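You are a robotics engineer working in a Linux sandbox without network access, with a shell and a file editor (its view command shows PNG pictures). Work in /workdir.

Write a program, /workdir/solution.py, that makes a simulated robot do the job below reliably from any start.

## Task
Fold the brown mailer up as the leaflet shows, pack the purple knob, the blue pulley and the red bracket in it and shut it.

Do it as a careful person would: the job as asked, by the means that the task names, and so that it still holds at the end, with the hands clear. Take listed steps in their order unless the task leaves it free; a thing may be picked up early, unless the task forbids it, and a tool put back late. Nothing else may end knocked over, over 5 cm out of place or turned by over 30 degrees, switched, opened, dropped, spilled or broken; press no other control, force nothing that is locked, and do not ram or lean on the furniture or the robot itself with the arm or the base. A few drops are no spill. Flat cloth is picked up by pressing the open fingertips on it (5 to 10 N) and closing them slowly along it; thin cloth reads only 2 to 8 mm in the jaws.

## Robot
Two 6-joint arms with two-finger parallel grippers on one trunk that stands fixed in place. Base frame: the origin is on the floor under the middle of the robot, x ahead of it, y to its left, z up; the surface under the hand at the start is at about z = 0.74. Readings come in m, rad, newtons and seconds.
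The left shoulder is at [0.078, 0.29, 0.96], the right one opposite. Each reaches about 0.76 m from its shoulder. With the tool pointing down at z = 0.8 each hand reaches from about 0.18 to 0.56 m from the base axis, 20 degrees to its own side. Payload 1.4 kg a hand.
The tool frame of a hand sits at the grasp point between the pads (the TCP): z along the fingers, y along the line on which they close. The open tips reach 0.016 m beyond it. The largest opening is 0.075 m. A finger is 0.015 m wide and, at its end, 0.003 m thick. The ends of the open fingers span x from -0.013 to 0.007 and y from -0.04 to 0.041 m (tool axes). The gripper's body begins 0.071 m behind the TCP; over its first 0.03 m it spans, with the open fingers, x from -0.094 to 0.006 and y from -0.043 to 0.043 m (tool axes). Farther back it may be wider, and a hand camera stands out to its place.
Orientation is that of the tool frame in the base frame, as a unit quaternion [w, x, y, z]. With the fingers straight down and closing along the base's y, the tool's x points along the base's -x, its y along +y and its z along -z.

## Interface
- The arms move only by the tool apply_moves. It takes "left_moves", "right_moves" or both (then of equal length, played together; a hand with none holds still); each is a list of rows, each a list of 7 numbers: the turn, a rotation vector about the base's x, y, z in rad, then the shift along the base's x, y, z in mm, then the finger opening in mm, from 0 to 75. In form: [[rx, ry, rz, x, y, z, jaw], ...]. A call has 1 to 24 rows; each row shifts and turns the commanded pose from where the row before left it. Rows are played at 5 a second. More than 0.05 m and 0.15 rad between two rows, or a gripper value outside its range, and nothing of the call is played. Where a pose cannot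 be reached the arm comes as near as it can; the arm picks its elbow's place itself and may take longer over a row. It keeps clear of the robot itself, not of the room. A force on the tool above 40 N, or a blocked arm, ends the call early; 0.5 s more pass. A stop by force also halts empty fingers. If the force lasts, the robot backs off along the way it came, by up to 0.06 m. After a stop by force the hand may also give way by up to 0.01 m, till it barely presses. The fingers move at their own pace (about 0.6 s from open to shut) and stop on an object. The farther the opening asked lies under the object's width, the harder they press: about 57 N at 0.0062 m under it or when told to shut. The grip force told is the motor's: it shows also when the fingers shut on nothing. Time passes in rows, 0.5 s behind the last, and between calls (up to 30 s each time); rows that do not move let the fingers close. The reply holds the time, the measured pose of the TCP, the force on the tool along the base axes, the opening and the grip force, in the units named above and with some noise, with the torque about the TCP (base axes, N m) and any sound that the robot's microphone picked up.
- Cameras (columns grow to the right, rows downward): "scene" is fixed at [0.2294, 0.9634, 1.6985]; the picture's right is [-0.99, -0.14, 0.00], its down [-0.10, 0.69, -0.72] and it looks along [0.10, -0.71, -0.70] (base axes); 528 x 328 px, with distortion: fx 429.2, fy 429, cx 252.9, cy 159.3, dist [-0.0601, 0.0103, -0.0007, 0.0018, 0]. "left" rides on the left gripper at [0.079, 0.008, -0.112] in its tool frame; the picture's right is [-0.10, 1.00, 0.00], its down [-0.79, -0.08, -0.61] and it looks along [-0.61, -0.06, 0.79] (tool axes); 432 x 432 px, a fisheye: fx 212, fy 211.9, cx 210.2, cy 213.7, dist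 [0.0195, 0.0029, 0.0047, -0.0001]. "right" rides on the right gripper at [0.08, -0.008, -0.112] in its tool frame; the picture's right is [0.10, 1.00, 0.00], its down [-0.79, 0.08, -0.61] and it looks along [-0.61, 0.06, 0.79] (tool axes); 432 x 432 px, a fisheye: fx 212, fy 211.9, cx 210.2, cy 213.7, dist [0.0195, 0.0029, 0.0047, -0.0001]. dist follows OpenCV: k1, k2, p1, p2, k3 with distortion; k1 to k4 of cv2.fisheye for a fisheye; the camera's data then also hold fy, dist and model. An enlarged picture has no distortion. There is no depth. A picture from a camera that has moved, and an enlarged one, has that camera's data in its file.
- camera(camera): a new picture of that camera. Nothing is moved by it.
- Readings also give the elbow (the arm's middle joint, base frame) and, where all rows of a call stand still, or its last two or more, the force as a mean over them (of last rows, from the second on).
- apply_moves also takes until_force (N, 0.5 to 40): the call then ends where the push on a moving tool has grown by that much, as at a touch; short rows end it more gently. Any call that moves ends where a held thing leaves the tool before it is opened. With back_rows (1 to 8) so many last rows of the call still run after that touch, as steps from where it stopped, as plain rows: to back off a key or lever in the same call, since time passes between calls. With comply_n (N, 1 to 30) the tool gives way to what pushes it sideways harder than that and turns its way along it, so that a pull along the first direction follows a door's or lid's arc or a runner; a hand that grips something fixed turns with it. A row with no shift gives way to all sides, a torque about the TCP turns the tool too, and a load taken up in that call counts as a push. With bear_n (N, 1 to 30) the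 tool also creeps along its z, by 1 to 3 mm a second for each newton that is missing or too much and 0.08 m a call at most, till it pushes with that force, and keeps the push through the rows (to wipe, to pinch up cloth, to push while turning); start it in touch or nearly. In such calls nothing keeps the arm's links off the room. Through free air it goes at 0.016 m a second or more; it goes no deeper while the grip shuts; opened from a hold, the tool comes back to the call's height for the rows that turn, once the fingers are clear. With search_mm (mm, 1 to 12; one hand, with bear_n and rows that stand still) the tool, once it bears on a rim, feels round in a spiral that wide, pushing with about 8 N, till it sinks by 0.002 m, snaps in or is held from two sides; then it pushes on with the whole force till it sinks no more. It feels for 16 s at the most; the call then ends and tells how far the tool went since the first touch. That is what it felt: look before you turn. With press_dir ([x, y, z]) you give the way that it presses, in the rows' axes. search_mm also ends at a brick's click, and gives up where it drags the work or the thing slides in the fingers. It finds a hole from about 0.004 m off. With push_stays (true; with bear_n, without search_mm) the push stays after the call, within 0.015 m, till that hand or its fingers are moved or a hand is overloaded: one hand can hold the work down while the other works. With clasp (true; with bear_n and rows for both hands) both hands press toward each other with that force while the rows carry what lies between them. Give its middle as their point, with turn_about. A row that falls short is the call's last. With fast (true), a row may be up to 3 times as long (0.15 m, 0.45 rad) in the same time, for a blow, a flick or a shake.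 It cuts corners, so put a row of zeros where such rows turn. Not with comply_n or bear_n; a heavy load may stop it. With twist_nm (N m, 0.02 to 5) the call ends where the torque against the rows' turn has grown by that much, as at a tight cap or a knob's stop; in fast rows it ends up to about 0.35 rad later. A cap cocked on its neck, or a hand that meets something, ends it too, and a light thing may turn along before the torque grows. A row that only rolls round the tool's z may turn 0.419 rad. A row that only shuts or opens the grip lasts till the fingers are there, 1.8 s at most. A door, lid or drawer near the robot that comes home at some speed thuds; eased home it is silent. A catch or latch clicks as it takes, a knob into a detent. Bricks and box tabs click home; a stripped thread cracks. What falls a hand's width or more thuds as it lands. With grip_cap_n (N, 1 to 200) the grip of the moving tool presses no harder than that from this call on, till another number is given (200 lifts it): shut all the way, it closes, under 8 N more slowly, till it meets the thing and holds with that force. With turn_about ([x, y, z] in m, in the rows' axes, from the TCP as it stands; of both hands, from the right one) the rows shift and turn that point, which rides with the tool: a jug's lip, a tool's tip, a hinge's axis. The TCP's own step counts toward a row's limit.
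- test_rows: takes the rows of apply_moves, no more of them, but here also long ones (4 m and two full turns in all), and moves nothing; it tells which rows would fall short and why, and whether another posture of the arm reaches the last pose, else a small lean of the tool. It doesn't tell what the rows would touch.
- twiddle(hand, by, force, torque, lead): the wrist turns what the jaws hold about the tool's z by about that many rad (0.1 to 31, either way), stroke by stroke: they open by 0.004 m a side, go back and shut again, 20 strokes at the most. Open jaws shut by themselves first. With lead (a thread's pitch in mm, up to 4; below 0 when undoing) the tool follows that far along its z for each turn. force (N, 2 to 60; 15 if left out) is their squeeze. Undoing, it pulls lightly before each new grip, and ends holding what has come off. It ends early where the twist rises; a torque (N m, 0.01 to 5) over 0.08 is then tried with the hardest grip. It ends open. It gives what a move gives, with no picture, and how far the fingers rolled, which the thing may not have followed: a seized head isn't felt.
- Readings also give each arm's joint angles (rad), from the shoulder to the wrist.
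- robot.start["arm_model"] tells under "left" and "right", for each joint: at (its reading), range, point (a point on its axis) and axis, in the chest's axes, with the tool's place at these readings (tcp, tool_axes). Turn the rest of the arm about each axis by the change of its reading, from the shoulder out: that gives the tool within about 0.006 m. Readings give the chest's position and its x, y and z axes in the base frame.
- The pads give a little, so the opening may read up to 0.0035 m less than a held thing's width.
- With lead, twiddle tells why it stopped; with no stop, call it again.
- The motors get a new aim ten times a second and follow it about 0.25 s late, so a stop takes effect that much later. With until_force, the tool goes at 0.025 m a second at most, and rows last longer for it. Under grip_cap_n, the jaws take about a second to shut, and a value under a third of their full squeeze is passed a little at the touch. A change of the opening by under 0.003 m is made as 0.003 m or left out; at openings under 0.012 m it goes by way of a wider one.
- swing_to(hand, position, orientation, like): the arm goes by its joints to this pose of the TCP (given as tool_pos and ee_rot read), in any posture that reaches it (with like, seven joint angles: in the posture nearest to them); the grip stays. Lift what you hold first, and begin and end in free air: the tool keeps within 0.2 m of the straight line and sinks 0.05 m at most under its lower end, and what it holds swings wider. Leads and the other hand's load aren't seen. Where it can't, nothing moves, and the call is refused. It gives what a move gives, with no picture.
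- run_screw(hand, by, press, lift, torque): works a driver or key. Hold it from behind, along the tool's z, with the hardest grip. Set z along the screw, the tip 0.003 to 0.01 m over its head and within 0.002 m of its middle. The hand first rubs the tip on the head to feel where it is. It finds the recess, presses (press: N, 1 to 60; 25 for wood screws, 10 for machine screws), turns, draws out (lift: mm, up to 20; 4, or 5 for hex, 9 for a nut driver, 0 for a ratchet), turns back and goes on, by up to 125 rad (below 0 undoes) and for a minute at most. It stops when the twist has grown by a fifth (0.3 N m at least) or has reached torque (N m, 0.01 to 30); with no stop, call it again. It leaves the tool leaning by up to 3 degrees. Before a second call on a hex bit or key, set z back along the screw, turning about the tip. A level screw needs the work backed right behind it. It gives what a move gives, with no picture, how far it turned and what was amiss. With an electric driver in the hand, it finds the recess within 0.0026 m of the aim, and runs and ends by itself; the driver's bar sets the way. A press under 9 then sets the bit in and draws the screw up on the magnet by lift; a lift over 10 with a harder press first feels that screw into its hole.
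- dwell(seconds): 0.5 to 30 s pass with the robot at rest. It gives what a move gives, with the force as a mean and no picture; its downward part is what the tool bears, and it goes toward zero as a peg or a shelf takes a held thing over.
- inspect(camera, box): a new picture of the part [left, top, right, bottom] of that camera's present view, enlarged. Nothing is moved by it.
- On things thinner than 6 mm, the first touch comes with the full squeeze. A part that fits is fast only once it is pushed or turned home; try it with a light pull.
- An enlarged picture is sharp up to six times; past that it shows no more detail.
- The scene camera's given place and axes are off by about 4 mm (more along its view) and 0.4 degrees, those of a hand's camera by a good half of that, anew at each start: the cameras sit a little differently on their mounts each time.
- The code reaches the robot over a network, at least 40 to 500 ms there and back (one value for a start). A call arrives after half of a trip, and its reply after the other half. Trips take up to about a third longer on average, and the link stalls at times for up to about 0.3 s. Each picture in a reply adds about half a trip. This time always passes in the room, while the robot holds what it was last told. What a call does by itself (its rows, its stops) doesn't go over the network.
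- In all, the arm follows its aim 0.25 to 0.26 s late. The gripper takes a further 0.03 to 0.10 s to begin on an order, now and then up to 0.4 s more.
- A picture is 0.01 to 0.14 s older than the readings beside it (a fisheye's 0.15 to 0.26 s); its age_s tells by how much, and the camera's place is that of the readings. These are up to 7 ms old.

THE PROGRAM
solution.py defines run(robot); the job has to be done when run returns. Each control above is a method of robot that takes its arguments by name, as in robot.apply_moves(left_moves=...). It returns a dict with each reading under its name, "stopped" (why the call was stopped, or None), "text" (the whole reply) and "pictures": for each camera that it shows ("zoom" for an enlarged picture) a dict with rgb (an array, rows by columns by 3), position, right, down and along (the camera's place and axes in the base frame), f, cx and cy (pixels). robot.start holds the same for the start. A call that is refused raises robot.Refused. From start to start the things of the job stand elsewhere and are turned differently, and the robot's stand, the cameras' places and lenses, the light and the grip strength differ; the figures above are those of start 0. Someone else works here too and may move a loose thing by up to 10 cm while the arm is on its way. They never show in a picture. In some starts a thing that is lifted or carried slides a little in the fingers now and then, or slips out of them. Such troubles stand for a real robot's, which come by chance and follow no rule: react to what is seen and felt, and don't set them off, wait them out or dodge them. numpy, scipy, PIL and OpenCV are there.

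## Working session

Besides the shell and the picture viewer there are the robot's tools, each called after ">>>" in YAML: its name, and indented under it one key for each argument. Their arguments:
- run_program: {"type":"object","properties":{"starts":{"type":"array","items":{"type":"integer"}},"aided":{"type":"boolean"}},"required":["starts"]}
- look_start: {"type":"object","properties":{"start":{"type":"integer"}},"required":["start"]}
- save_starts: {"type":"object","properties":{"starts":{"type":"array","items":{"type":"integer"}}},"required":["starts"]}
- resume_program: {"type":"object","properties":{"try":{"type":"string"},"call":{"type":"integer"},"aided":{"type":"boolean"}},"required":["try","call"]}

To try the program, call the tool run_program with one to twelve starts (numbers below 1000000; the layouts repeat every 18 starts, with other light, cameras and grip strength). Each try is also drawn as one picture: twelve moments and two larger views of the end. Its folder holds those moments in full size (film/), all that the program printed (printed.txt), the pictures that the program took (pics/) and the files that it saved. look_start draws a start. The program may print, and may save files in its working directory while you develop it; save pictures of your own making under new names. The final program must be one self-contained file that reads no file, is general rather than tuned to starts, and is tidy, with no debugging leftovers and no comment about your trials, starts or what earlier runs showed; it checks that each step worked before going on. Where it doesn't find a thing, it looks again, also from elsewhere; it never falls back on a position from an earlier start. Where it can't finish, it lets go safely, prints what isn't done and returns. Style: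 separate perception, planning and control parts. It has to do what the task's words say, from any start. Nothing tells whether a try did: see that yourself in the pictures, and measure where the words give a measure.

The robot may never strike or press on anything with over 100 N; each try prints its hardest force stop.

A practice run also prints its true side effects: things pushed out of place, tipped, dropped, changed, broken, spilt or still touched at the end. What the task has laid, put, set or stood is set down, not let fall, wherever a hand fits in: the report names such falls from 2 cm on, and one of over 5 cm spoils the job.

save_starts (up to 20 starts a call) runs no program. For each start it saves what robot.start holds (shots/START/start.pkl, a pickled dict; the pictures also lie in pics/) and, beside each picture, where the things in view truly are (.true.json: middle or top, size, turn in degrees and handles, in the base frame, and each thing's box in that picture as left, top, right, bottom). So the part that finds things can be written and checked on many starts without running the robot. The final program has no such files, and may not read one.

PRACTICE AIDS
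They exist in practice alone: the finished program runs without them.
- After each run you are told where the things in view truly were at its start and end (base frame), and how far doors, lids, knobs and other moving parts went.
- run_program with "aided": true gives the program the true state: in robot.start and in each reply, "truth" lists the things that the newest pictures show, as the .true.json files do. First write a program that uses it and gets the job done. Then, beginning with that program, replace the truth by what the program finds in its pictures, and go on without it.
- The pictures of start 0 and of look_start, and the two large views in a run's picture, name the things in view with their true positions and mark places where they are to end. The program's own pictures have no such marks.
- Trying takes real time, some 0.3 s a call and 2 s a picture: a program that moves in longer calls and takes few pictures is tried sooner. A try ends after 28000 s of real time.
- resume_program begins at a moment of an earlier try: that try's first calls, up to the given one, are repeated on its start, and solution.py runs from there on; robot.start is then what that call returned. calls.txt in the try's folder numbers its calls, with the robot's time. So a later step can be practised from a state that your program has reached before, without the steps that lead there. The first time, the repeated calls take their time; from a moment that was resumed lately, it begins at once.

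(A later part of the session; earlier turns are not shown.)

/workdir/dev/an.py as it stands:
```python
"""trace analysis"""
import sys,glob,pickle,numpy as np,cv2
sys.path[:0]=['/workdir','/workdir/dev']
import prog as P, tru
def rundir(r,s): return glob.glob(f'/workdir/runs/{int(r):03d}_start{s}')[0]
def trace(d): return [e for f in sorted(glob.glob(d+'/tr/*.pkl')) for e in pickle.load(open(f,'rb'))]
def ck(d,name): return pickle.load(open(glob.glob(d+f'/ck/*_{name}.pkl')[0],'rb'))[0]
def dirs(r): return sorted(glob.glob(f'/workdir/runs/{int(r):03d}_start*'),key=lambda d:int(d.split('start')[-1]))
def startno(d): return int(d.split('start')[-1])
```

```bash
cd /workdir; cat src/3_perception.py
```

```text
# ======================================================================================
# Perception
# ======================================================================================

CARD_COLOUR = np.array([1.22, 1.0, 0.73])
PLAINLY_MORE = 8


def ramp(values, zero, one):
    return np.clip((values - zero) / (one - zero), 0, 1)


def given_pose(data):
    """A camera's pose as the picture's data state it."""
    axes = np.stack([data["right"], data["down"], data["along"]], 1)
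    return make_pose(nearest_rotation(axes), 1000 * np.array(data["position"]))


def balanced(rgb):
    """Takes the camera's colour cast out, by the card that is in view; glare stays as it is."""
    hue, saturation, value = cv2.split(cv2.cvtColor(rgb, cv2.COLOR_RGB2HSV))
    card = rgb[(np.abs(hue - 33) < 10) & (saturation > 0.2) & (value > 90) & (value < 245)]
    if len(card) < 1500:
        return rgb
    gains = np.clip(CARD_COLOUR / np.median(card / card[:, 1:2], 0), 0.88, 1.13)
    return np.float32(rgb * (1 + (gains - 1) * ramp(value, 252, 235)[..., None]))


class Picture:
    """One camera picture with its lens, its pose and what its colours show."""

    def __init__(self, data, pose=None):
        self.pose = given_pose(data) if pose is None else pose
        self.focal = np.array([data["f"], data["fy"]])
        self.centre = np.array([data["cx"], data["cy"]])
        self.distortion = np.array(data["dist"], float)
        self.fisheye = data["model"] == "fisheye"
        self.rgb = balanced(cv2.GaussianBlur(data["rgb"].astype(np.float32), (0, 0), 0.7))
        hue, self.saturation, self.value = cv2.split(cv2.cvtColor(self.rgb, cv2.COLOR_RGB2HSV))
        self.hue = hue / 2
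        glaring_card = self.coloured(10, 33, 0.13) * ramp(self.value, 240, 252)
        self.card = np.maximum(self.coloured(7, 26, 0.24) * ramp(self.value, 28, 40), glaring_card)
        self.mat = self.coloured(38, 92, 0.14) * ramp(self.value, 18, 28)
        pale = ramp(self.saturation, 0.22, 0.17) * ramp(self.value, 115, 135) * (1 - glaring_card)
        self.background = np.maximum(self.mat, pale)
        self.evidence = cv2.resize(self.card - self.background, None, fx=0.25, fy=0.25, interpolation=cv2.INTER_AREA)

    def coloured(self, low, high, saturation):
        away = np.abs((self.hue - (low + high) / 2 + 90) % 180 - 90) - (high - low) / 2
        return ramp(away, 2, -2) * ramp(self.saturation, saturation - 0.03, saturation + 0.03)

    def _pixels(self, seen):
        k = self.distortion
        if self.fisheye:
            radius = np.maximum(np.hypot(seen[..., 0], seen[..., 1]), 1e-9)
            angle = np.arctan2(radius, seen[..., 2])
            square = np.minimum(angle, 1.5) ** 2
            bent = angle * (1 + square * (k[0] + square * (k[1] + square * (k[2] + square * k[3]))))
            return seen[..., :2] * (bent / radius)[..., None] * self.focal + self.centre
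        x, y = np.moveaxis(seen[..., :2] / np.maximum(seen[..., 2:], 1e-6), -1, 0)
        square = x * x + y * y
        gain = 1 + square * (k[0] + square * (k[1] + square * k[4]))
        bent = [x * gain + 2 * k[2] * x * y + k[3] * (square + 2 * x * x),
                y * gain + 2 * k[3] * x * y + k[2] * (square + 2 * y * y)]
        return np.stack(bent, -1) * self.focal + self.centre

    def project(self, points):
        return self._pixels(transform(inverse(self.pose), points))

    def on_plane(self, pixel, height):
        """The point at this height that a pixel shows, or None if the pixel looks above it."""
        plain = guess = (np.asarray(pixel, float) - self.centre) / self.focal
        for _ in range(6):
            angle = max(np.linalg.norm(guess), 1e-9)
            ray = np.r_[guess * np.sin(angle) / angle, np.cos(angle)] if self.fisheye else np.r_[guess, 1]
            guess = guess + plain - (self._pixels(ray) - self.centre) / self.focal
        ray = self.pose[:3, :3] @ ray
        return self.pose[:3, 3] + ray * (height - self.pose[2, 3]) / ray[2] if ray[2] < -0.1 else None

    @staticmethod
    def sample(image, pixels):
        return cv2.remap(image, pixels.astype(np.float32), None, cv2.INTER_LINEAR, borderMode=cv2.BORDER_CONSTANT)

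    def cover(self, loops, scale=1.0):
        """The mask of the pixels that these polygons cover."""
        mask = np.zeros([int(round(size * scale)) for size in self.hue.shape], np.uint8)
        pixels = np.clip((self.project(np.concatenate(loops)) + 0.5) * scale - 0.5, -2000, 2000)
        for polygon in np.split(np.int32(pixels * 8), np.cumsum([len(loop) for loop in loops])[:-1]):
            cv2.fillPoly(mask, [polygon], 1, shift=3)
        return mask

    def blobs(self, part):
        """The convex hulls of the patches that have a part's colour."""
        mask = np.uint8(self.coloured(*part.hues, 0.3) * ramp(self.value, 28, 40) > 0.5)
        mask = cv2.erode(mask, cv2.getStructuringElement(cv2.MORPH_CROSS, (3, 3)))
        contours, _ = cv2.findContours(mask, cv2.RETR_EXTERNAL, cv2.CHAIN_APPROX_SIMPLE)
        hulls = [cv2.convexHull(contour).reshape(-1, 2).astype(np.float32) for contour in contours]
        return [hull for hull in hulls if cv2.contourArea(hull) > 15]


class Outline:
    """Points along the edges of the mailer's panels, for matching it with pictures."""

    def __init__(self, spacing=7, loop_spacing=30):
        points, normals, owners, self.loops = [], [], [], {}
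        for index, (name, panel) in enumerate(PANELS.items()):
            loop = []
            for start, end in zip(panel.outline, np.roll(panel.outline, -1, 0)):
                length, along = np.linalg.norm(end - start), unit(end - start)
                loop += list(np.linspace(start, end, int(length / loop_spacing) + 2)[:-1])
                count = int(round((length - 3) / spacing)) if length > 8 else 0
                for distance in 1.5 + (length - 3) * (np.arange(count) + 0.5) / max(count, 1):
                    points.append([*(start + along * distance), CARD / 2])
                    normals.append([along[1], -along[0], 0])
                    owners.append(index)
            self.loops[name] = np.c_[loop, np.full(len(loop), CARD / 2)]
        self.points, self.normals, self.owners = np.array(points), np.array(normals), np.array(owners)

    def polygons(self, box):
        return [transform(box.panel(name), loop) for name, loop in self.loops.items()]

    def edges(self, box):
        """The points, their outward directions and their panels' normals in the base frame."""
        frames = np.array([box.panel(name) for name in PANELS])[self.owners]
        turned = [np.einsum("nij,nj->ni", frames[:, :3, :3], local) for local in (self.points, self.normals)]
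        return turned[0] + frames[:, :3, 3], turned[1], frames[:, :3, 2]


OUTLINE = Outline()

# Spreads of a box's pose: shifts along, then turns about the base's x, y and z.
ON_TABLE = (12, 12, 1, 0.6, 0.6, 5)
SLIGHTLY_RAISED = (15, 15, 5, 3, 4, 6)
IN_THE_AIR = (20, 20, 15, 8, 8, 8)
UNCALIBRATED = (80, 80, 60, 10, 10, 15)

Sighting = namedtuple("Sighting", "box hits agreement")


def match_edges(picture, box, reach):
    """Looks across the box's silhouette for the border between card and background.

    Returns the points' indices, their places, the pixels found, the directions of search and
    for how many other points the picture plainly shows no border.
    """
    points, outward, faces = OUTLINE.edges(box)
    pixels = picture.project(points)
    along = unit(picture.project(points + np.cross(faces, outward)) - pixels)
    across = np.stack([along[:, 1], -along[:, 0]], 1)
    across *= np.sign(np.sum(across * (picture.project(points + outward) - pixels), 1))[:, None]
    outer_face = np.sign(np.sum(across * (picture.project(points + faces) - pixels), 1))
    points = points + faces * outer_face[:, None] * CARD / 2
    pixels = picture.project(points)

    def strip(image, offsets, chosen=slice(None)):
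        return picture.sample(image, pixels[chosen, None] + across[chosen, None] * offsets[None, :, None])

    in_view = np.all((pixels > 4) & (pixels < np.array(picture.hue.shape[::-1]) - 5), 1)
    rim = np.flatnonzero(in_view & ~strip(picture.cover(OUTLINE.polygons(box)), np.array([2.5, 4.5, 7])).any(1))
    if not len(rim):
        return rim, points[rim], pixels[rim], across[rim], 0
    margin = 16
    offsets = np.arange(-2 * reach - margin, 2 * reach + margin + 1) / 2
    card, background, rgb = (strip(image, offsets, rim) for image in (picture.card, picture.background, picture.rgb))

    def window(profile, first, last):
        return np.stack([profile[:, margin + k:profile.shape[1] - margin + k] for k in range(first, last + 1)])

    contrast = np.linalg.norm(window(rgb, 2, 2)[0] - window(rgb, -2, -2)[0], axis=-1)
    inside = (window(card, -16, -3).max(0) > 0.6) & (window(background, -9, -4).mean(0) < 0.35)
    outside = window(background, 4, 9).mean(0) > 0.55
    offsets = offsets[margin:-margin]
    merit = contrast * inside * outside * np.exp(-0.5 * (offsets / reach) ** 2)
    best, rows = np.clip(merit.argmax(1), 1, len(offsets) - 2), np.arange(len(rim))
    before, peak, after = (contrast[rows, best + k] for k in (-1, 0, 1))
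    offset = offsets[best] + 0.5 * np.clip(0.5 * (before - after) / np.minimum(before - 2 * peak + after, -1e-6), -1, 1)
    hit = merit[rows, best] > 6
    plain = np.maximum(card.mean(1), background.mean(1)) > 0.85
    chosen = rim[hit]
    return chosen, points[chosen], pixels[chosen] + across[chosen] * offset[hit, None], across[chosen], np.sum(plain & ~hit)


def fit_box(pictures, guess, pose_spread=ON_TABLE, fold_spreads=None, reaches=(24, 16, 11, 7, 5, 3, 3)):
    """Fits the box's pose and the named creases to its silhouettes, starting from a guess."""
    fold_spreads = fold_spreads or {}
    spreads = np.r_[pose_spread, list(fold_spreads.values())]
    moves = {crease: np.array([crease in lineage(name) for name in PANELS]) for crease in fold_spreads}
    change, box, hits, misses = np.zeros(len(spreads)), guess, 0, 0
    for reach in reaches:
        rows, errors, misses = [np.zeros((0, len(spreads)))], [np.zeros(0)], 0
        for picture in pictures:
            chosen, points, found, across, missed = match_edges(picture, box, reach)
            pixels = picture.project(points)
            slope = np.stack([np.sum(across * (picture.project(points + step) - pixels), 1) for step in np.eye(3)], 1)
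            columns = [slope, np.radians(np.cross(points - box.pose[:3, 3], slope))]
            for crease, moved in moves.items():
                frame, panel = box.panel(crease), PANELS[crease]
                swing = np.cross(frame[:3, :3] @ panel.axis, points - transform(frame, panel.hinge))
                columns.append(np.radians(np.sum(swing * slope, 1) * moved[OUTLINE.owners[chosen]])[:, None])
            rows.append(np.hstack(columns))
            errors.append(np.sum(across * (found - pixels), 1))
            misses += missed
        rows, errors, step = np.vstack(rows), np.concatenate(errors), np.zeros(len(spreads))
        noise = 1.5 + 0.5 * reach
        for round_ in range(4):
            weights = 1 / (1 + ((errors - rows @ step) / ((0.25 if round_ else 1) * reach)) ** 2) / noise ** 2
            step = np.linalg.solve(rows.T @ (rows * weights[:, None]) + np.diag(spreads ** -2.0),
                                   rows.T @ (weights * errors) - change / spreads ** 2)
        change = change + step
        pose = make_pose(rotation(np.radians(step[3:6])) @ box.pose[:3, :3], box.pose[:3, 3] + step[:3])
        box = Box(pose, {**box.folds, **{crease: box[crease] + angle for crease, angle in zip(moves, step[6:])}})
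        hits = np.sum(np.abs(errors - rows @ step) < 2)
        misses += len(errors) - hits
    return Sighting(box, int(hits), hits / max(hits + misses, 1))


def card_score(pictures, polygons):
    """How much more card than background these polygons cover, in blocks of 4 by 4 pixels."""
    return sum(float(np.sum(picture.evidence * picture.cover(polygons, 0.25))) for picture in pictures)


def search_box(pictures, guess, spans, steps):
    """Tries a grid of shifts and turns on the table; returns the box that covers the most card."""
    polygons = OUTLINE.polygons(guess)
    grids = [np.arange(-(span // step), span // step + 1) * step for span, step in zip(spans, steps)]
    motions = [shift(x, y) @ turn_about(guess.pose[:3, 3], (0, 0, 1), yaw) for x, y, yaw in itertools.product(*grids)]
    best = max(motions, key=lambda motion: card_score(pictures, [transform(motion, loop) for loop in polygons]))
    return guess.placed(best @ guess.pose)


def convincing(sighting, hits=45):
    return sighting.hits >= hits and sighting.agreement >= 0.62


def scan_folds(pictures, box, creases):
    """Swings one crease after another through its range, and keeps the angles that plainly cover more card."""
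    def score(option):
        return card_score(pictures, OUTLINE.polygons(option))

    for _ in range(3):
        before = box
        for crease in creases:
            best = max((box.folded(**{crease: angle}) for angle in range(-40 if "ear" in crease else 0, 151, 10)), key=score)
            if score(best) > score(box) + PLAINLY_MORE * len(pictures):
                box = best
        if box is before:
            break
    return box


def refit_box(pictures, guess, pose_spread, creases, unsure):
    """Fits the box round a guess from several starts; on the table, the unsure creases may have any angle."""
    fold_spreads = {crease: 12 if crease in unsure else 5 for crease in creases}
    free = unsure if pose_spread == ON_TABLE else []

    def best(starts):
        return max((fit_box(pictures, start, pose_spread, fold_spreads) for start in starts),
                   key=lambda sighting: sighting.hits * sighting.agreement)

    steps = [sign * spread * axis for spread, axis in zip(pose_spread, np.eye(3)) if spread > 5 for sign in (1, -1)]
    starts = [guess] + [guess.placed(shift(*step) @ guess.pose) for step in steps]
    starts += [guess.folded(**{crease: guess[crease] + angle}) for crease in unsure for angle in (12, -12)]
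    sighting = best(starts + [scan_folds(pictures, guess, free)])
    if not convincing(sighting):
        sighting = best([sighting.box, search_box(pictures, guess, (120, 120, 30), (20, 20, 10))])
    scanned = scan_folds(pictures, sighting.box, free)
    return sighting if scanned is sighting.box else best([scanned])


def part_overlap(picture, blobs, part, pose):
    """How well a part at this pose matches a patch of its colour, from 0 to 1."""
    model = cv2.convexHull(picture.project(transform(pose, part.hull)).astype(np.float32)).reshape(-1, 2)
    area = cv2.contourArea(model)
    shared = [(cv2.intersectConvexConvex(model, blob)[0], cv2.contourArea(blob)) for blob in blobs]
    return max([common / (area + own - common) for common, own in shared if 0 < common <= area * 1.01], default=0.0)


def find_part(pictures, part, near=None, within=1e9):
    """The pose of a part that lies at table height and its best match in one picture; or None, 0."""
    views = [(picture, picture.blobs(part)) for picture in pictures]
    yaws = (0,) if part.grip_yaws is None else range(0, 360, 40)

    def overlaps(guess):
        return np.array([part_overlap(picture, blobs, part, on_table(*guess)) for picture, blobs in views])

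    def cost(guess):
        return -np.sum(overlaps(guess) ** 2)

    places = [picture.on_plane(blob.mean(0), TABLE + PART_HEIGHT / 2) for picture, blobs in views for blob in blobs]
    places = [place[:2] for place in places if place is not None and 120 < place[0] < 720 and abs(place[1]) < 720]
    places = [place for place in places if near is None or np.linalg.norm(place - near[:2]) < within]
    if not places:
        return None, 0.0
    place = min(places, key=lambda spot: cost((*spot, 0)))
    fits = []
    for yaw in yaws:
        first = np.r_[place, yaw]
        simplex = np.vstack([first, first + np.diag([6, 6, 15])])
        fits.append(minimize(cost, first, method="Nelder-Mead", options={"initial_simplex": simplex, "xatol": 0.3, "fatol": 1e-3}))
    best = min(fits, key=lambda fit: fit.fun).x
    return on_table(*best), overlaps(best).max()


class TableMap:
    """A marked area of the table."""

    CELL = 10.0
    ORIGIN = np.array([100.0, -800.0])
    CELLS = ORIGIN + CELL * np.stack(np.meshgrid(np.arange(75), np.arange(161), indexing="ij"), -1)

    def __init__(self):
        self.marked = np.zeros(self.CELLS.shape[:2], bool)

    def mark_bare_mat(self, picture):
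        points = np.concatenate([self.CELLS, np.full((*self.marked.shape, 1), TABLE)], -1)
        steep = unit(picture.pose[:3, 3] - points)[..., 2] > 0.3
        self.marked |= steep & (picture.sample(picture.mat, picture.project(points)) > 0.7)

    def mark_hull(self, points, grow=0):
        cells = np.int32(np.round((np.asarray(points)[:, :2] - self.ORIGIN) / self.CELL))
        mask = cv2.fillConvexPoly(np.zeros(self.marked.shape, np.uint8), cv2.convexHull(cells[:, ::-1].copy()), 1)
        self.marked |= cv2.dilate(mask, np.ones((2 * grow + 1, 2 * grow + 1), np.uint8)) > 0

    def depth(self, points):
        """How far each point lies inside the marked area; negative outside it."""
        area = cv2.morphologyEx(np.uint8(self.marked), cv2.MORPH_CLOSE, np.ones((3, 3), np.uint8))
        distance = cv2.distanceTransform(area, cv2.DIST_L2, 5) - cv2.distanceTransform(1 - area, cv2.DIST_L2, 5)
        index = np.round((np.asarray(points)[..., :2] - self.ORIGIN) / self.CELL).astype(int)
        index = np.clip(index, 0, np.array(area.shape) - 1)
        return self.CELL * (distance - np.sign(distance) / 2)[index[..., 0], index[..., 1]]
```

```bash
cd /workdir; cat dev/har.py dev/pt.py dev/rolls.py dev/ed.py; sed -n 244,256p src/7_steps.py; ls runs | tail -15
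```

```text
"""dev harness: runs prog.py's Job with a trace and checkpoints"""
import sys,os,pickle,time,traceback,numpy as np
sys.path[:0]=['/workdir','/workdir/dev']
import prog as P
TRACE=[]; S=dict(calls=0,t=0,chunk=0,truth=None,reply=None)
class Spy:
    def __init__(s,robot): s._r=robot; s.start=robot.start; s.Refused=robot.Refused
    def __getattr__(s,name):
        f=getattr(s._r,name)
        def call(**kw):
            S['calls']+=1; n=S['calls']
            if n<=S.get('upto',0):
                name0,kw0,r=pickle.load(open(f"{S['from']}/rec/{n:04d}.pkl",'rb'))
                assert name0==name,(n,name0,name)
                for k in kw:
                    if k.endswith('_moves') and name=='apply_moves' and (np.shape(kw[k])!=np.shape(kw0.get(k)) or np.abs(np.subtract(kw[k],kw0[k])).max()>0.3): print('replay differs at',n,where())
                kw=kw0
                if isinstance(r,str): record(n,name,kw,r); raise s.Refused(r)
            else:
                try: r=f(**kw)
                except s.Refused as e: record(n,name,kw,str(e)); note(name,'REFUSED',e); raise
            record(n,name,kw,r)
            if 't' in r: S['t']=r['t']; S['reply']=r
            if 'truth' in r: S['truth']=r['truth']
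            if name=='camera': TRACE.append(dict(kind='raw',call=S['calls'],camera=kw['camera'],data=r['pictures'][kw['camera']],truth=r.get('truth')))
            if name!='camera' and (r.get('stopped') or r.get('heard') or 'fall short' in r['text']):
                note(name,'stop',r.get('stopped'),'heard',r.get('heard'),r['text'][:400] if name=='test_rows' else '')
            return r
        return call
def record(n,name,kw,r):
    os.makedirs('rec',exist_ok=True)
    pickle.dump((name,kw,r if name=='camera' or isinstance(r,str) else {k:v for k,v in r.items() if k!='pictures'}),open(f'rec/{n:04d}.pkl','wb'))
def where():
    f=sys._getframe(2)
    while f.f_code.co_name in('move','bend','release','look_out','look','_look','_move'): f=f.f_back
    return f'{f.f_code.co_name}:{f.f_lineno}'
def note(*a): TRACE.append(dict(kind='note',call=S['calls'],t=S['t'],text=' '.join(map(str,a))))
def snap(kind,tag,b,**kw):
    r=S['reply'] or {}
    TRACE.append(dict(kind=kind,tag=tag,call=S['calls'],t=S['t'],cpu=time.process_time(),box=(b.box.pose,dict(b.box.folds)),parts=dict(b.parts),truth=S['truth'],
        hands={h.name:dict(tool=h.tool(),aim=h.aim.pose,jaw=h.aim.jaw,push=h.aim.push,width=h.width,hold=h.hold and h.hold.thing,joints=h.joints,camera=h.arm.camera(h.joints),force=r.get(h.name+'_wrist_force')) for h in b.hands},**kw))
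_move0,_look0=P.Bench.move,P.Bench.look
def _move(b,aims,*a,**k):
    tag=where()
    try: _move0(b,aims,*a,**k)
    finally: snap('move',tag,b,moved=[h.name for h in aims])
def _look(b,hands,*a,**k):
    tag=where(); guess=(b.box.pose,dict(b.box.folds))
    try: return _look0(b,hands,*a,**k)
    finally: snap('look',tag,b,guess=guess,eyes=[h.name for h in hands],fit=S.pop('fit',None))
_refit0=P.refit_box
def _refit(*a,**k):
    s=_refit0(*a,**k); S['fit']=(s.hits,s.agreement,a[2],{k:12 if k in a[4] else 5 for k in a[3]}); return s
P.Bench.move,P.Bench.look,P.refit_box=_move,_look,_refit
def flush():
    if TRACE: os.makedirs('tr',exist_ok=True); pickle.dump(TRACE,open(f"tr/{S['calls']:04d}.pkl",'wb')); TRACE.clear()
def checkpoint(job,name):
    d=job.bench.driver; r=d.robot; d.robot=None; os.makedirs('ck',exist_ok=True)
    pickle.dump((job,S['calls']),open(f"ck/{S['calls']:04d}_{name}.pkl",'wb')); d.robot=r; flush()
def go(robot,ck=None,until=None,fix=None,attempts=None,at=None):
    """at=(RUN,START,CALL): replay from the last checkpoint before CALL with recorded replies, then go on live"""
    spy=Spy(robot)
    import glob,shutil
    if at:
        d=glob.glob(f'/workdir/runs/{at[0]:03d}_*start{at[1]}')[0]; S['from']=d; S['upto']=at[2]
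        c=max(x for x in glob.glob(d+'/ck/*.pkl') if int(os.path.basename(x)[:4])<=at[2]); ck=c[len('/workdir/runs/'):]
        os.makedirs('ck',exist_ok=True); shutil.copy(c,'ck/')
    if ck:
        job,S['calls']=pickle.load(open(glob.glob(f'/workdir/runs/{ck}*')[0],'rb')); job.bench.driver.robot=spy
        if fix: fix(job)
    else: job=P.Job(spy)
    if attempts: P.Job.ATTEMPTS=attempts
    attempt0,recover0=P.Job.attempt,P.Job.recover
    class Halt(Exception): pass
    def attempt(self,name,step):
        ok=attempt0(self,name,step); note('STEP',name,ok); snap('step',name,self.bench)
        if ok:
            self.done+=1; checkpoint(self,step.__name__); self.done-=1
        if step.__name__==until: raise Halt
        return ok
    def recover(self):
        note('SETBACK',repr(sys.exc_info()[1])); flush(); return recover0(self)
    P.Job.attempt,P.Job.recover=attempt,recover
    try: job.run()
    except Halt: pass
    except Exception: note('CRASH',traceback.format_exc()); print(traceback.format_exc()[-500:])
    finally: flush(); print('t',S['t'],'calls',S['calls'],'cpu',round(time.process_time()))
"""print a trace: pt.py RUN START [from_call] [to_call] [creases,comma]"""
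import sys,numpy as np
sys.path.insert(0,'/workdir/dev')
import an,tru; P=an.P
SHORT={'front':'F','back':'B','lid':'L','tuck':'T','wing':'w','wing_r':'wR','outer':'o','outer_r':'oR','top':'t','top_r':'tR','inner':'i','inner_r':'iR','front_ear':'fe','front_ear_r':'feR','back_ear':'be','back_ear_r':'beR'}
def truths(d,tr=None):
    """yield (entry, merged truth, true box)"""
    merged={}
    for e in (tr or an.trace(d)):
        tb=None
        if e.get('truth'):
            fresh={t['name']:t for t in e['truth']}; merged={**merged,**fresh}
            if e['kind']!='raw' and 'brown mailer' in merged:
                try: tb=tru.true_box(P,merged,fresh)
                except Exception as x: tb=None
        yield e,merged,tb
def show(d,a=0,b=9999,only=None):
    last={}
    for e,m,tb in truths(d):
        if not a<=e['call']<=b: continue
        if e['kind']=='note': print('   #',e['call'],e['text'][:230]); continue
        if e['kind']=='raw': continue
        bel=P.Box(*e['box']); s=f"{e['call']} {e['t']:.0f}s {'LOOK ' if e['kind']=='look' else ''}{e['tag']}"
        if tb is not None:
            s+=f" T({tb.pose[0,3]:.0f},{tb.pose[1,3]:.0f},{P.heading(tb.pose):.0f}) d[{tru.fmt(tru.diff(P,tb,bel))}]"
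            for k in SHORT:
                v=tb[k]
                if (only and SHORT[k] in only) or abs(v-last.get(k,0))>2.5 or (e['kind']=='look' and abs(v-bel[k])>5):
                    s+=f" {SHORT[k]}{v:.0f}"+(f"/{bel[k]:.0f}" if abs(v-bel[k])>3 else ''); last[k]=v
        if e['kind']=='look' and e['fit']: s+=f" fit {e['fit'][0]} {e['fit'][1]:.2f}"
        if e['kind']=='move':
            for n,h in e['hands'].items():
                if n in e['moved'] or h['hold']:
                    er=P.transform(h['tool'],[0,0,16])-P.transform(h['aim'],[0,0,16]); rot=np.degrees(np.linalg.norm(P.turn_between(h['tool'],h['aim'])))
                    s+=f" |{n[0].upper()} e{tru.fmt(bel.pose[:3,:3].T@er)} r{rot:.0f} w{h['width']:.1f}"
        print(s)
if __name__=='__main__':
    A=sys.argv; show(an.rundir(A[1],A[2]),int(A[3]) if len(A)>3 else 0,int(A[4]) if len(A)>4 else 9999,A[5].split(',') if len(A)>5 else None)
import sys,numpy as np
sys.path.insert(0,'/workdir/dev')
import an,tru,pt; P=an.P
run=sys.argv[1]
for s in sys.argv[2:]:
    n=0; out=[]
    for e,m,tb in pt.truths(an.rundir(run,s)):
        if e['kind']=='note' and ('click' in e['text'] or 'SETBACK' in e['text']):
            print('     #',e['call'],e['text'][-50:])
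            if 'SETBACK' in e['text'] and 'room' not in e['text'] and 'bracket' not in e['text']: break
        if e['kind']!='move' or tb is None or e['tag'].split(':')[0] not in('roll','lock'): continue
        h=e['moved'][0]; x='' if h=='left' else '_r'; H=e['hands'][h]; sg=1 if h=='left' else -1; bel=P.Box(*e['box'])
        tip=P.transform(P.inverse(bel.pose)@H['tool'],P.PAD_MIDDLE); d=tru.diff(P,tb,bel)
        tab=P.transform(P.panel_pose('inner'+x,tb.folds),[0,sg*222.3,1.4])
        print(s,h[0],e['call'],e['tag'],f"F{tb['front']:.0f} B{tb['back']:.0f} w{tb['wing'+x]:.0f} fe{tb['front_ear'+x]:.0f} be{tb['back_ear'+x]:.0f} o{tb['outer'+x]:.1f} t{tb['top'+x]:.1f} i{tb['inner'+x]:.1f} tab({sg*tab[1]:.1f},{tab[2]:.1f}) tip({tip[0]:.0f},{sg*tip[1]:.0f},{tip[2]:.0f}) dv{sg*d[1]:.0f} w{H['width']:.1f}")
def sub(p,*pairs):
    p='/workdir/src/'+p; s=open(p).read()
    for a,b in zip(pairs[::2],pairs[1::2]):
        assert s.count(a)==1,(p,a,s.count(a)); s=s.replace(a,b)
    open(p,'w').write(s)
def between(p,a,b,new):
    p='/workdir/src/'+p; s=open(p).read(); assert s.count(a)==1,(p,a,s.count(a)); i=s.index(a); j=s.index(b,i) if b else len(s)
    open(p,'w').write(s[:i]+new+s[j:])
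        bench.move({hand: [self.curl(outer, force=1) for outer in (40, 52, 64, 77, 90)]}, **hand.own_folds(outer=90))
        bench.move({hand: [self.curl(90, 20, lean=28, force=2.5), self.curl(90, 45, lean=25, jaw=25, force=3),
                           self.curl(90, 68, lean=23, jaw=50, gap=20, force=3), self.curl(90, 90, lean=20, jaw=60, gap=10, force=3)]},
                   **hand.own_folds(top=90))
        bench.move({hand: [self.curl(90, 90, inner, lean, jaw, gap, force, 5) for inner, lean, jaw, gap, force
                           in ((15, 15, 60, 3, 3), (32, 9, 50, 0, 3), (47, 3, 40, 0, 2), (62, 0, 30, 0, 1))]},
                   **hand.own_folds(inner=60))

        def astride(v, z, jaw, push=NO_PUSH, step=30):
            return reach.tip((-22, v, z), attitude(0, -24), jaw, push=push, step=step)

        bench.move({hand: [astride(82.7, 22, 34), astride(82.7, 3, 34, step=6), astride(82.7, 3, 34, down(6))]}, wait=1)
        bench.move({hand: [astride(82.7, 5, 34), astride(87.7, 5, 20), astride(WALL_V, 5, 0)]}, wait=4,
064_start10
064_start12
064_start13
064_start17
064_start9
065_start0
065_start1
065_start10
065_start12
065_start13
065_start17
065_start2
065_start5
065_start6
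065_start9
```

```bash
cd /workdir; cat dev/dryall.py dev/lk.py dev/relook.py
```

```text
import sys; sys.path.insert(0,'/workdir/dev')
from dry2 import *
import dry2
from multiprocessing import Pool
def one(s):
    j=dryjob(s); b=j.bench; err=''
    for name,step in j.steps()[1:int(os.environ.get('N',99))]:
        try: step()
        except P.Setback as e: err=f'{name}: {e}'; break
    return s,err,{(tag,k):v for (tag,g),(v,k) in b.worst.items()},b.driver.rows/5
if __name__=='__main__':
    S=list(map(int,sys.argv[1:])) or [0,1,2,3,6,9,10,12,14,16,17]; W={}
    for s,err,w,t in Pool(2).map(one,S):
        if err: print(s,err)
        for (tag,k),v in w.items():
            if v<float(os.environ.get('T',0)): W.setdefault((tag,k[2:] if k[1]=='.' else k),[]).append(f'{s}{k[0] if k[1]=="." else ""}:{v:.0f}')
    for (tag,k),v in sorted(W.items(),key=lambda t:int(t[0][0].split(':')[1])): print(tag,k,*v[:6],len(v) if len(v)>6 else '')
    print('t',t)
"""overlay of looks: lk.py RUN:START:CALL ... (yellow = belief, magenta = truth put in the belief's frame)"""
import sys; sys.path.insert(0,'/workdir/dev')
import an,tru,pt,numpy as np; P=an.P
def looks(d):
    raws=[]
    for e,m,tb in pt.truths(d):
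        if e['kind']=='raw': raws.append(e)
        elif e['kind']=='look':
            pics=[P.Picture(r['data'],e['hands'][n]['camera']) for n,r in zip(e['eyes'],raws[-len(e['eyes']):])]
            yield e,pics,tb
if __name__=='__main__':
    ims=[]
    for a in sys.argv[1:]:
        r,s,c=map(int,a.split(':'))
        for e,pics,tb in looks(an.rundir(r,s)):
            if e['call']==c:
                bel=P.Box(*e['box'])
                for p in pics: ims.append(tru.overlay(P,p,[bel],2,a)[400:864,150:750])
    tru.sheet(ims,min(len(ims),3))
"""refit recorded looks with the present code: relook.py RUN:START ... ; prints those that miss a crease by >T"""
import sys,os,time; sys.path.insert(0,'/workdir/dev')
import an,tru,pt,lk,numpy as np; P=an.P
from multiprocessing import Pool
T=float(os.environ.get('T',12))
def one(a):
    r,s=map(int,a.split(':')); out=[]; n=0; t0=time.time()
    for e,pics,tb in lk.looks(an.rundir(r,s)):
        if not e['fit'] or tb is None: continue
        g=P.Box(*e['guess']); sp,fs=e['fit'][2:]; n+=1
        if sp==P.ON_TABLE: g=g.placed(P.laid_flat(g.pose))
        cr=[k for k in P.PANELS if k in fs]; un=[k for k in cr if fs[k]>5 or os.environ.get('ALL')]
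        S=P.refit_box(pics,g,sp,cr,un); old=P.Box(*e['box'])
        bad=[f"{pt.SHORT[k]} true{tb[k]:.0f} new{S.box[k]:.0f} old{old[k]:.0f}" for k in cr if max(abs(tb[k]-S.box[k]),abs(tb[k]-old[k]))>T]
        if bad or not P.convincing(S): out.append(f"{a}:{e['call']} {e['tag']} d[{tru.fmt(tru.diff(P,tb,S.box))}] {S.hits} {S.agreement:.2f} "+'; '.join(bad))
    return out,n,time.time()-t0
if __name__=='__main__':
    R=Pool(2).map(one,sys.argv[1:])
    for o,n,t in R:
        for l in o: print(l)
    print('looks',sum(r[1] for r in R),'s/look',sum(r[2] for r in R)/sum(r[1] for r in R))
```

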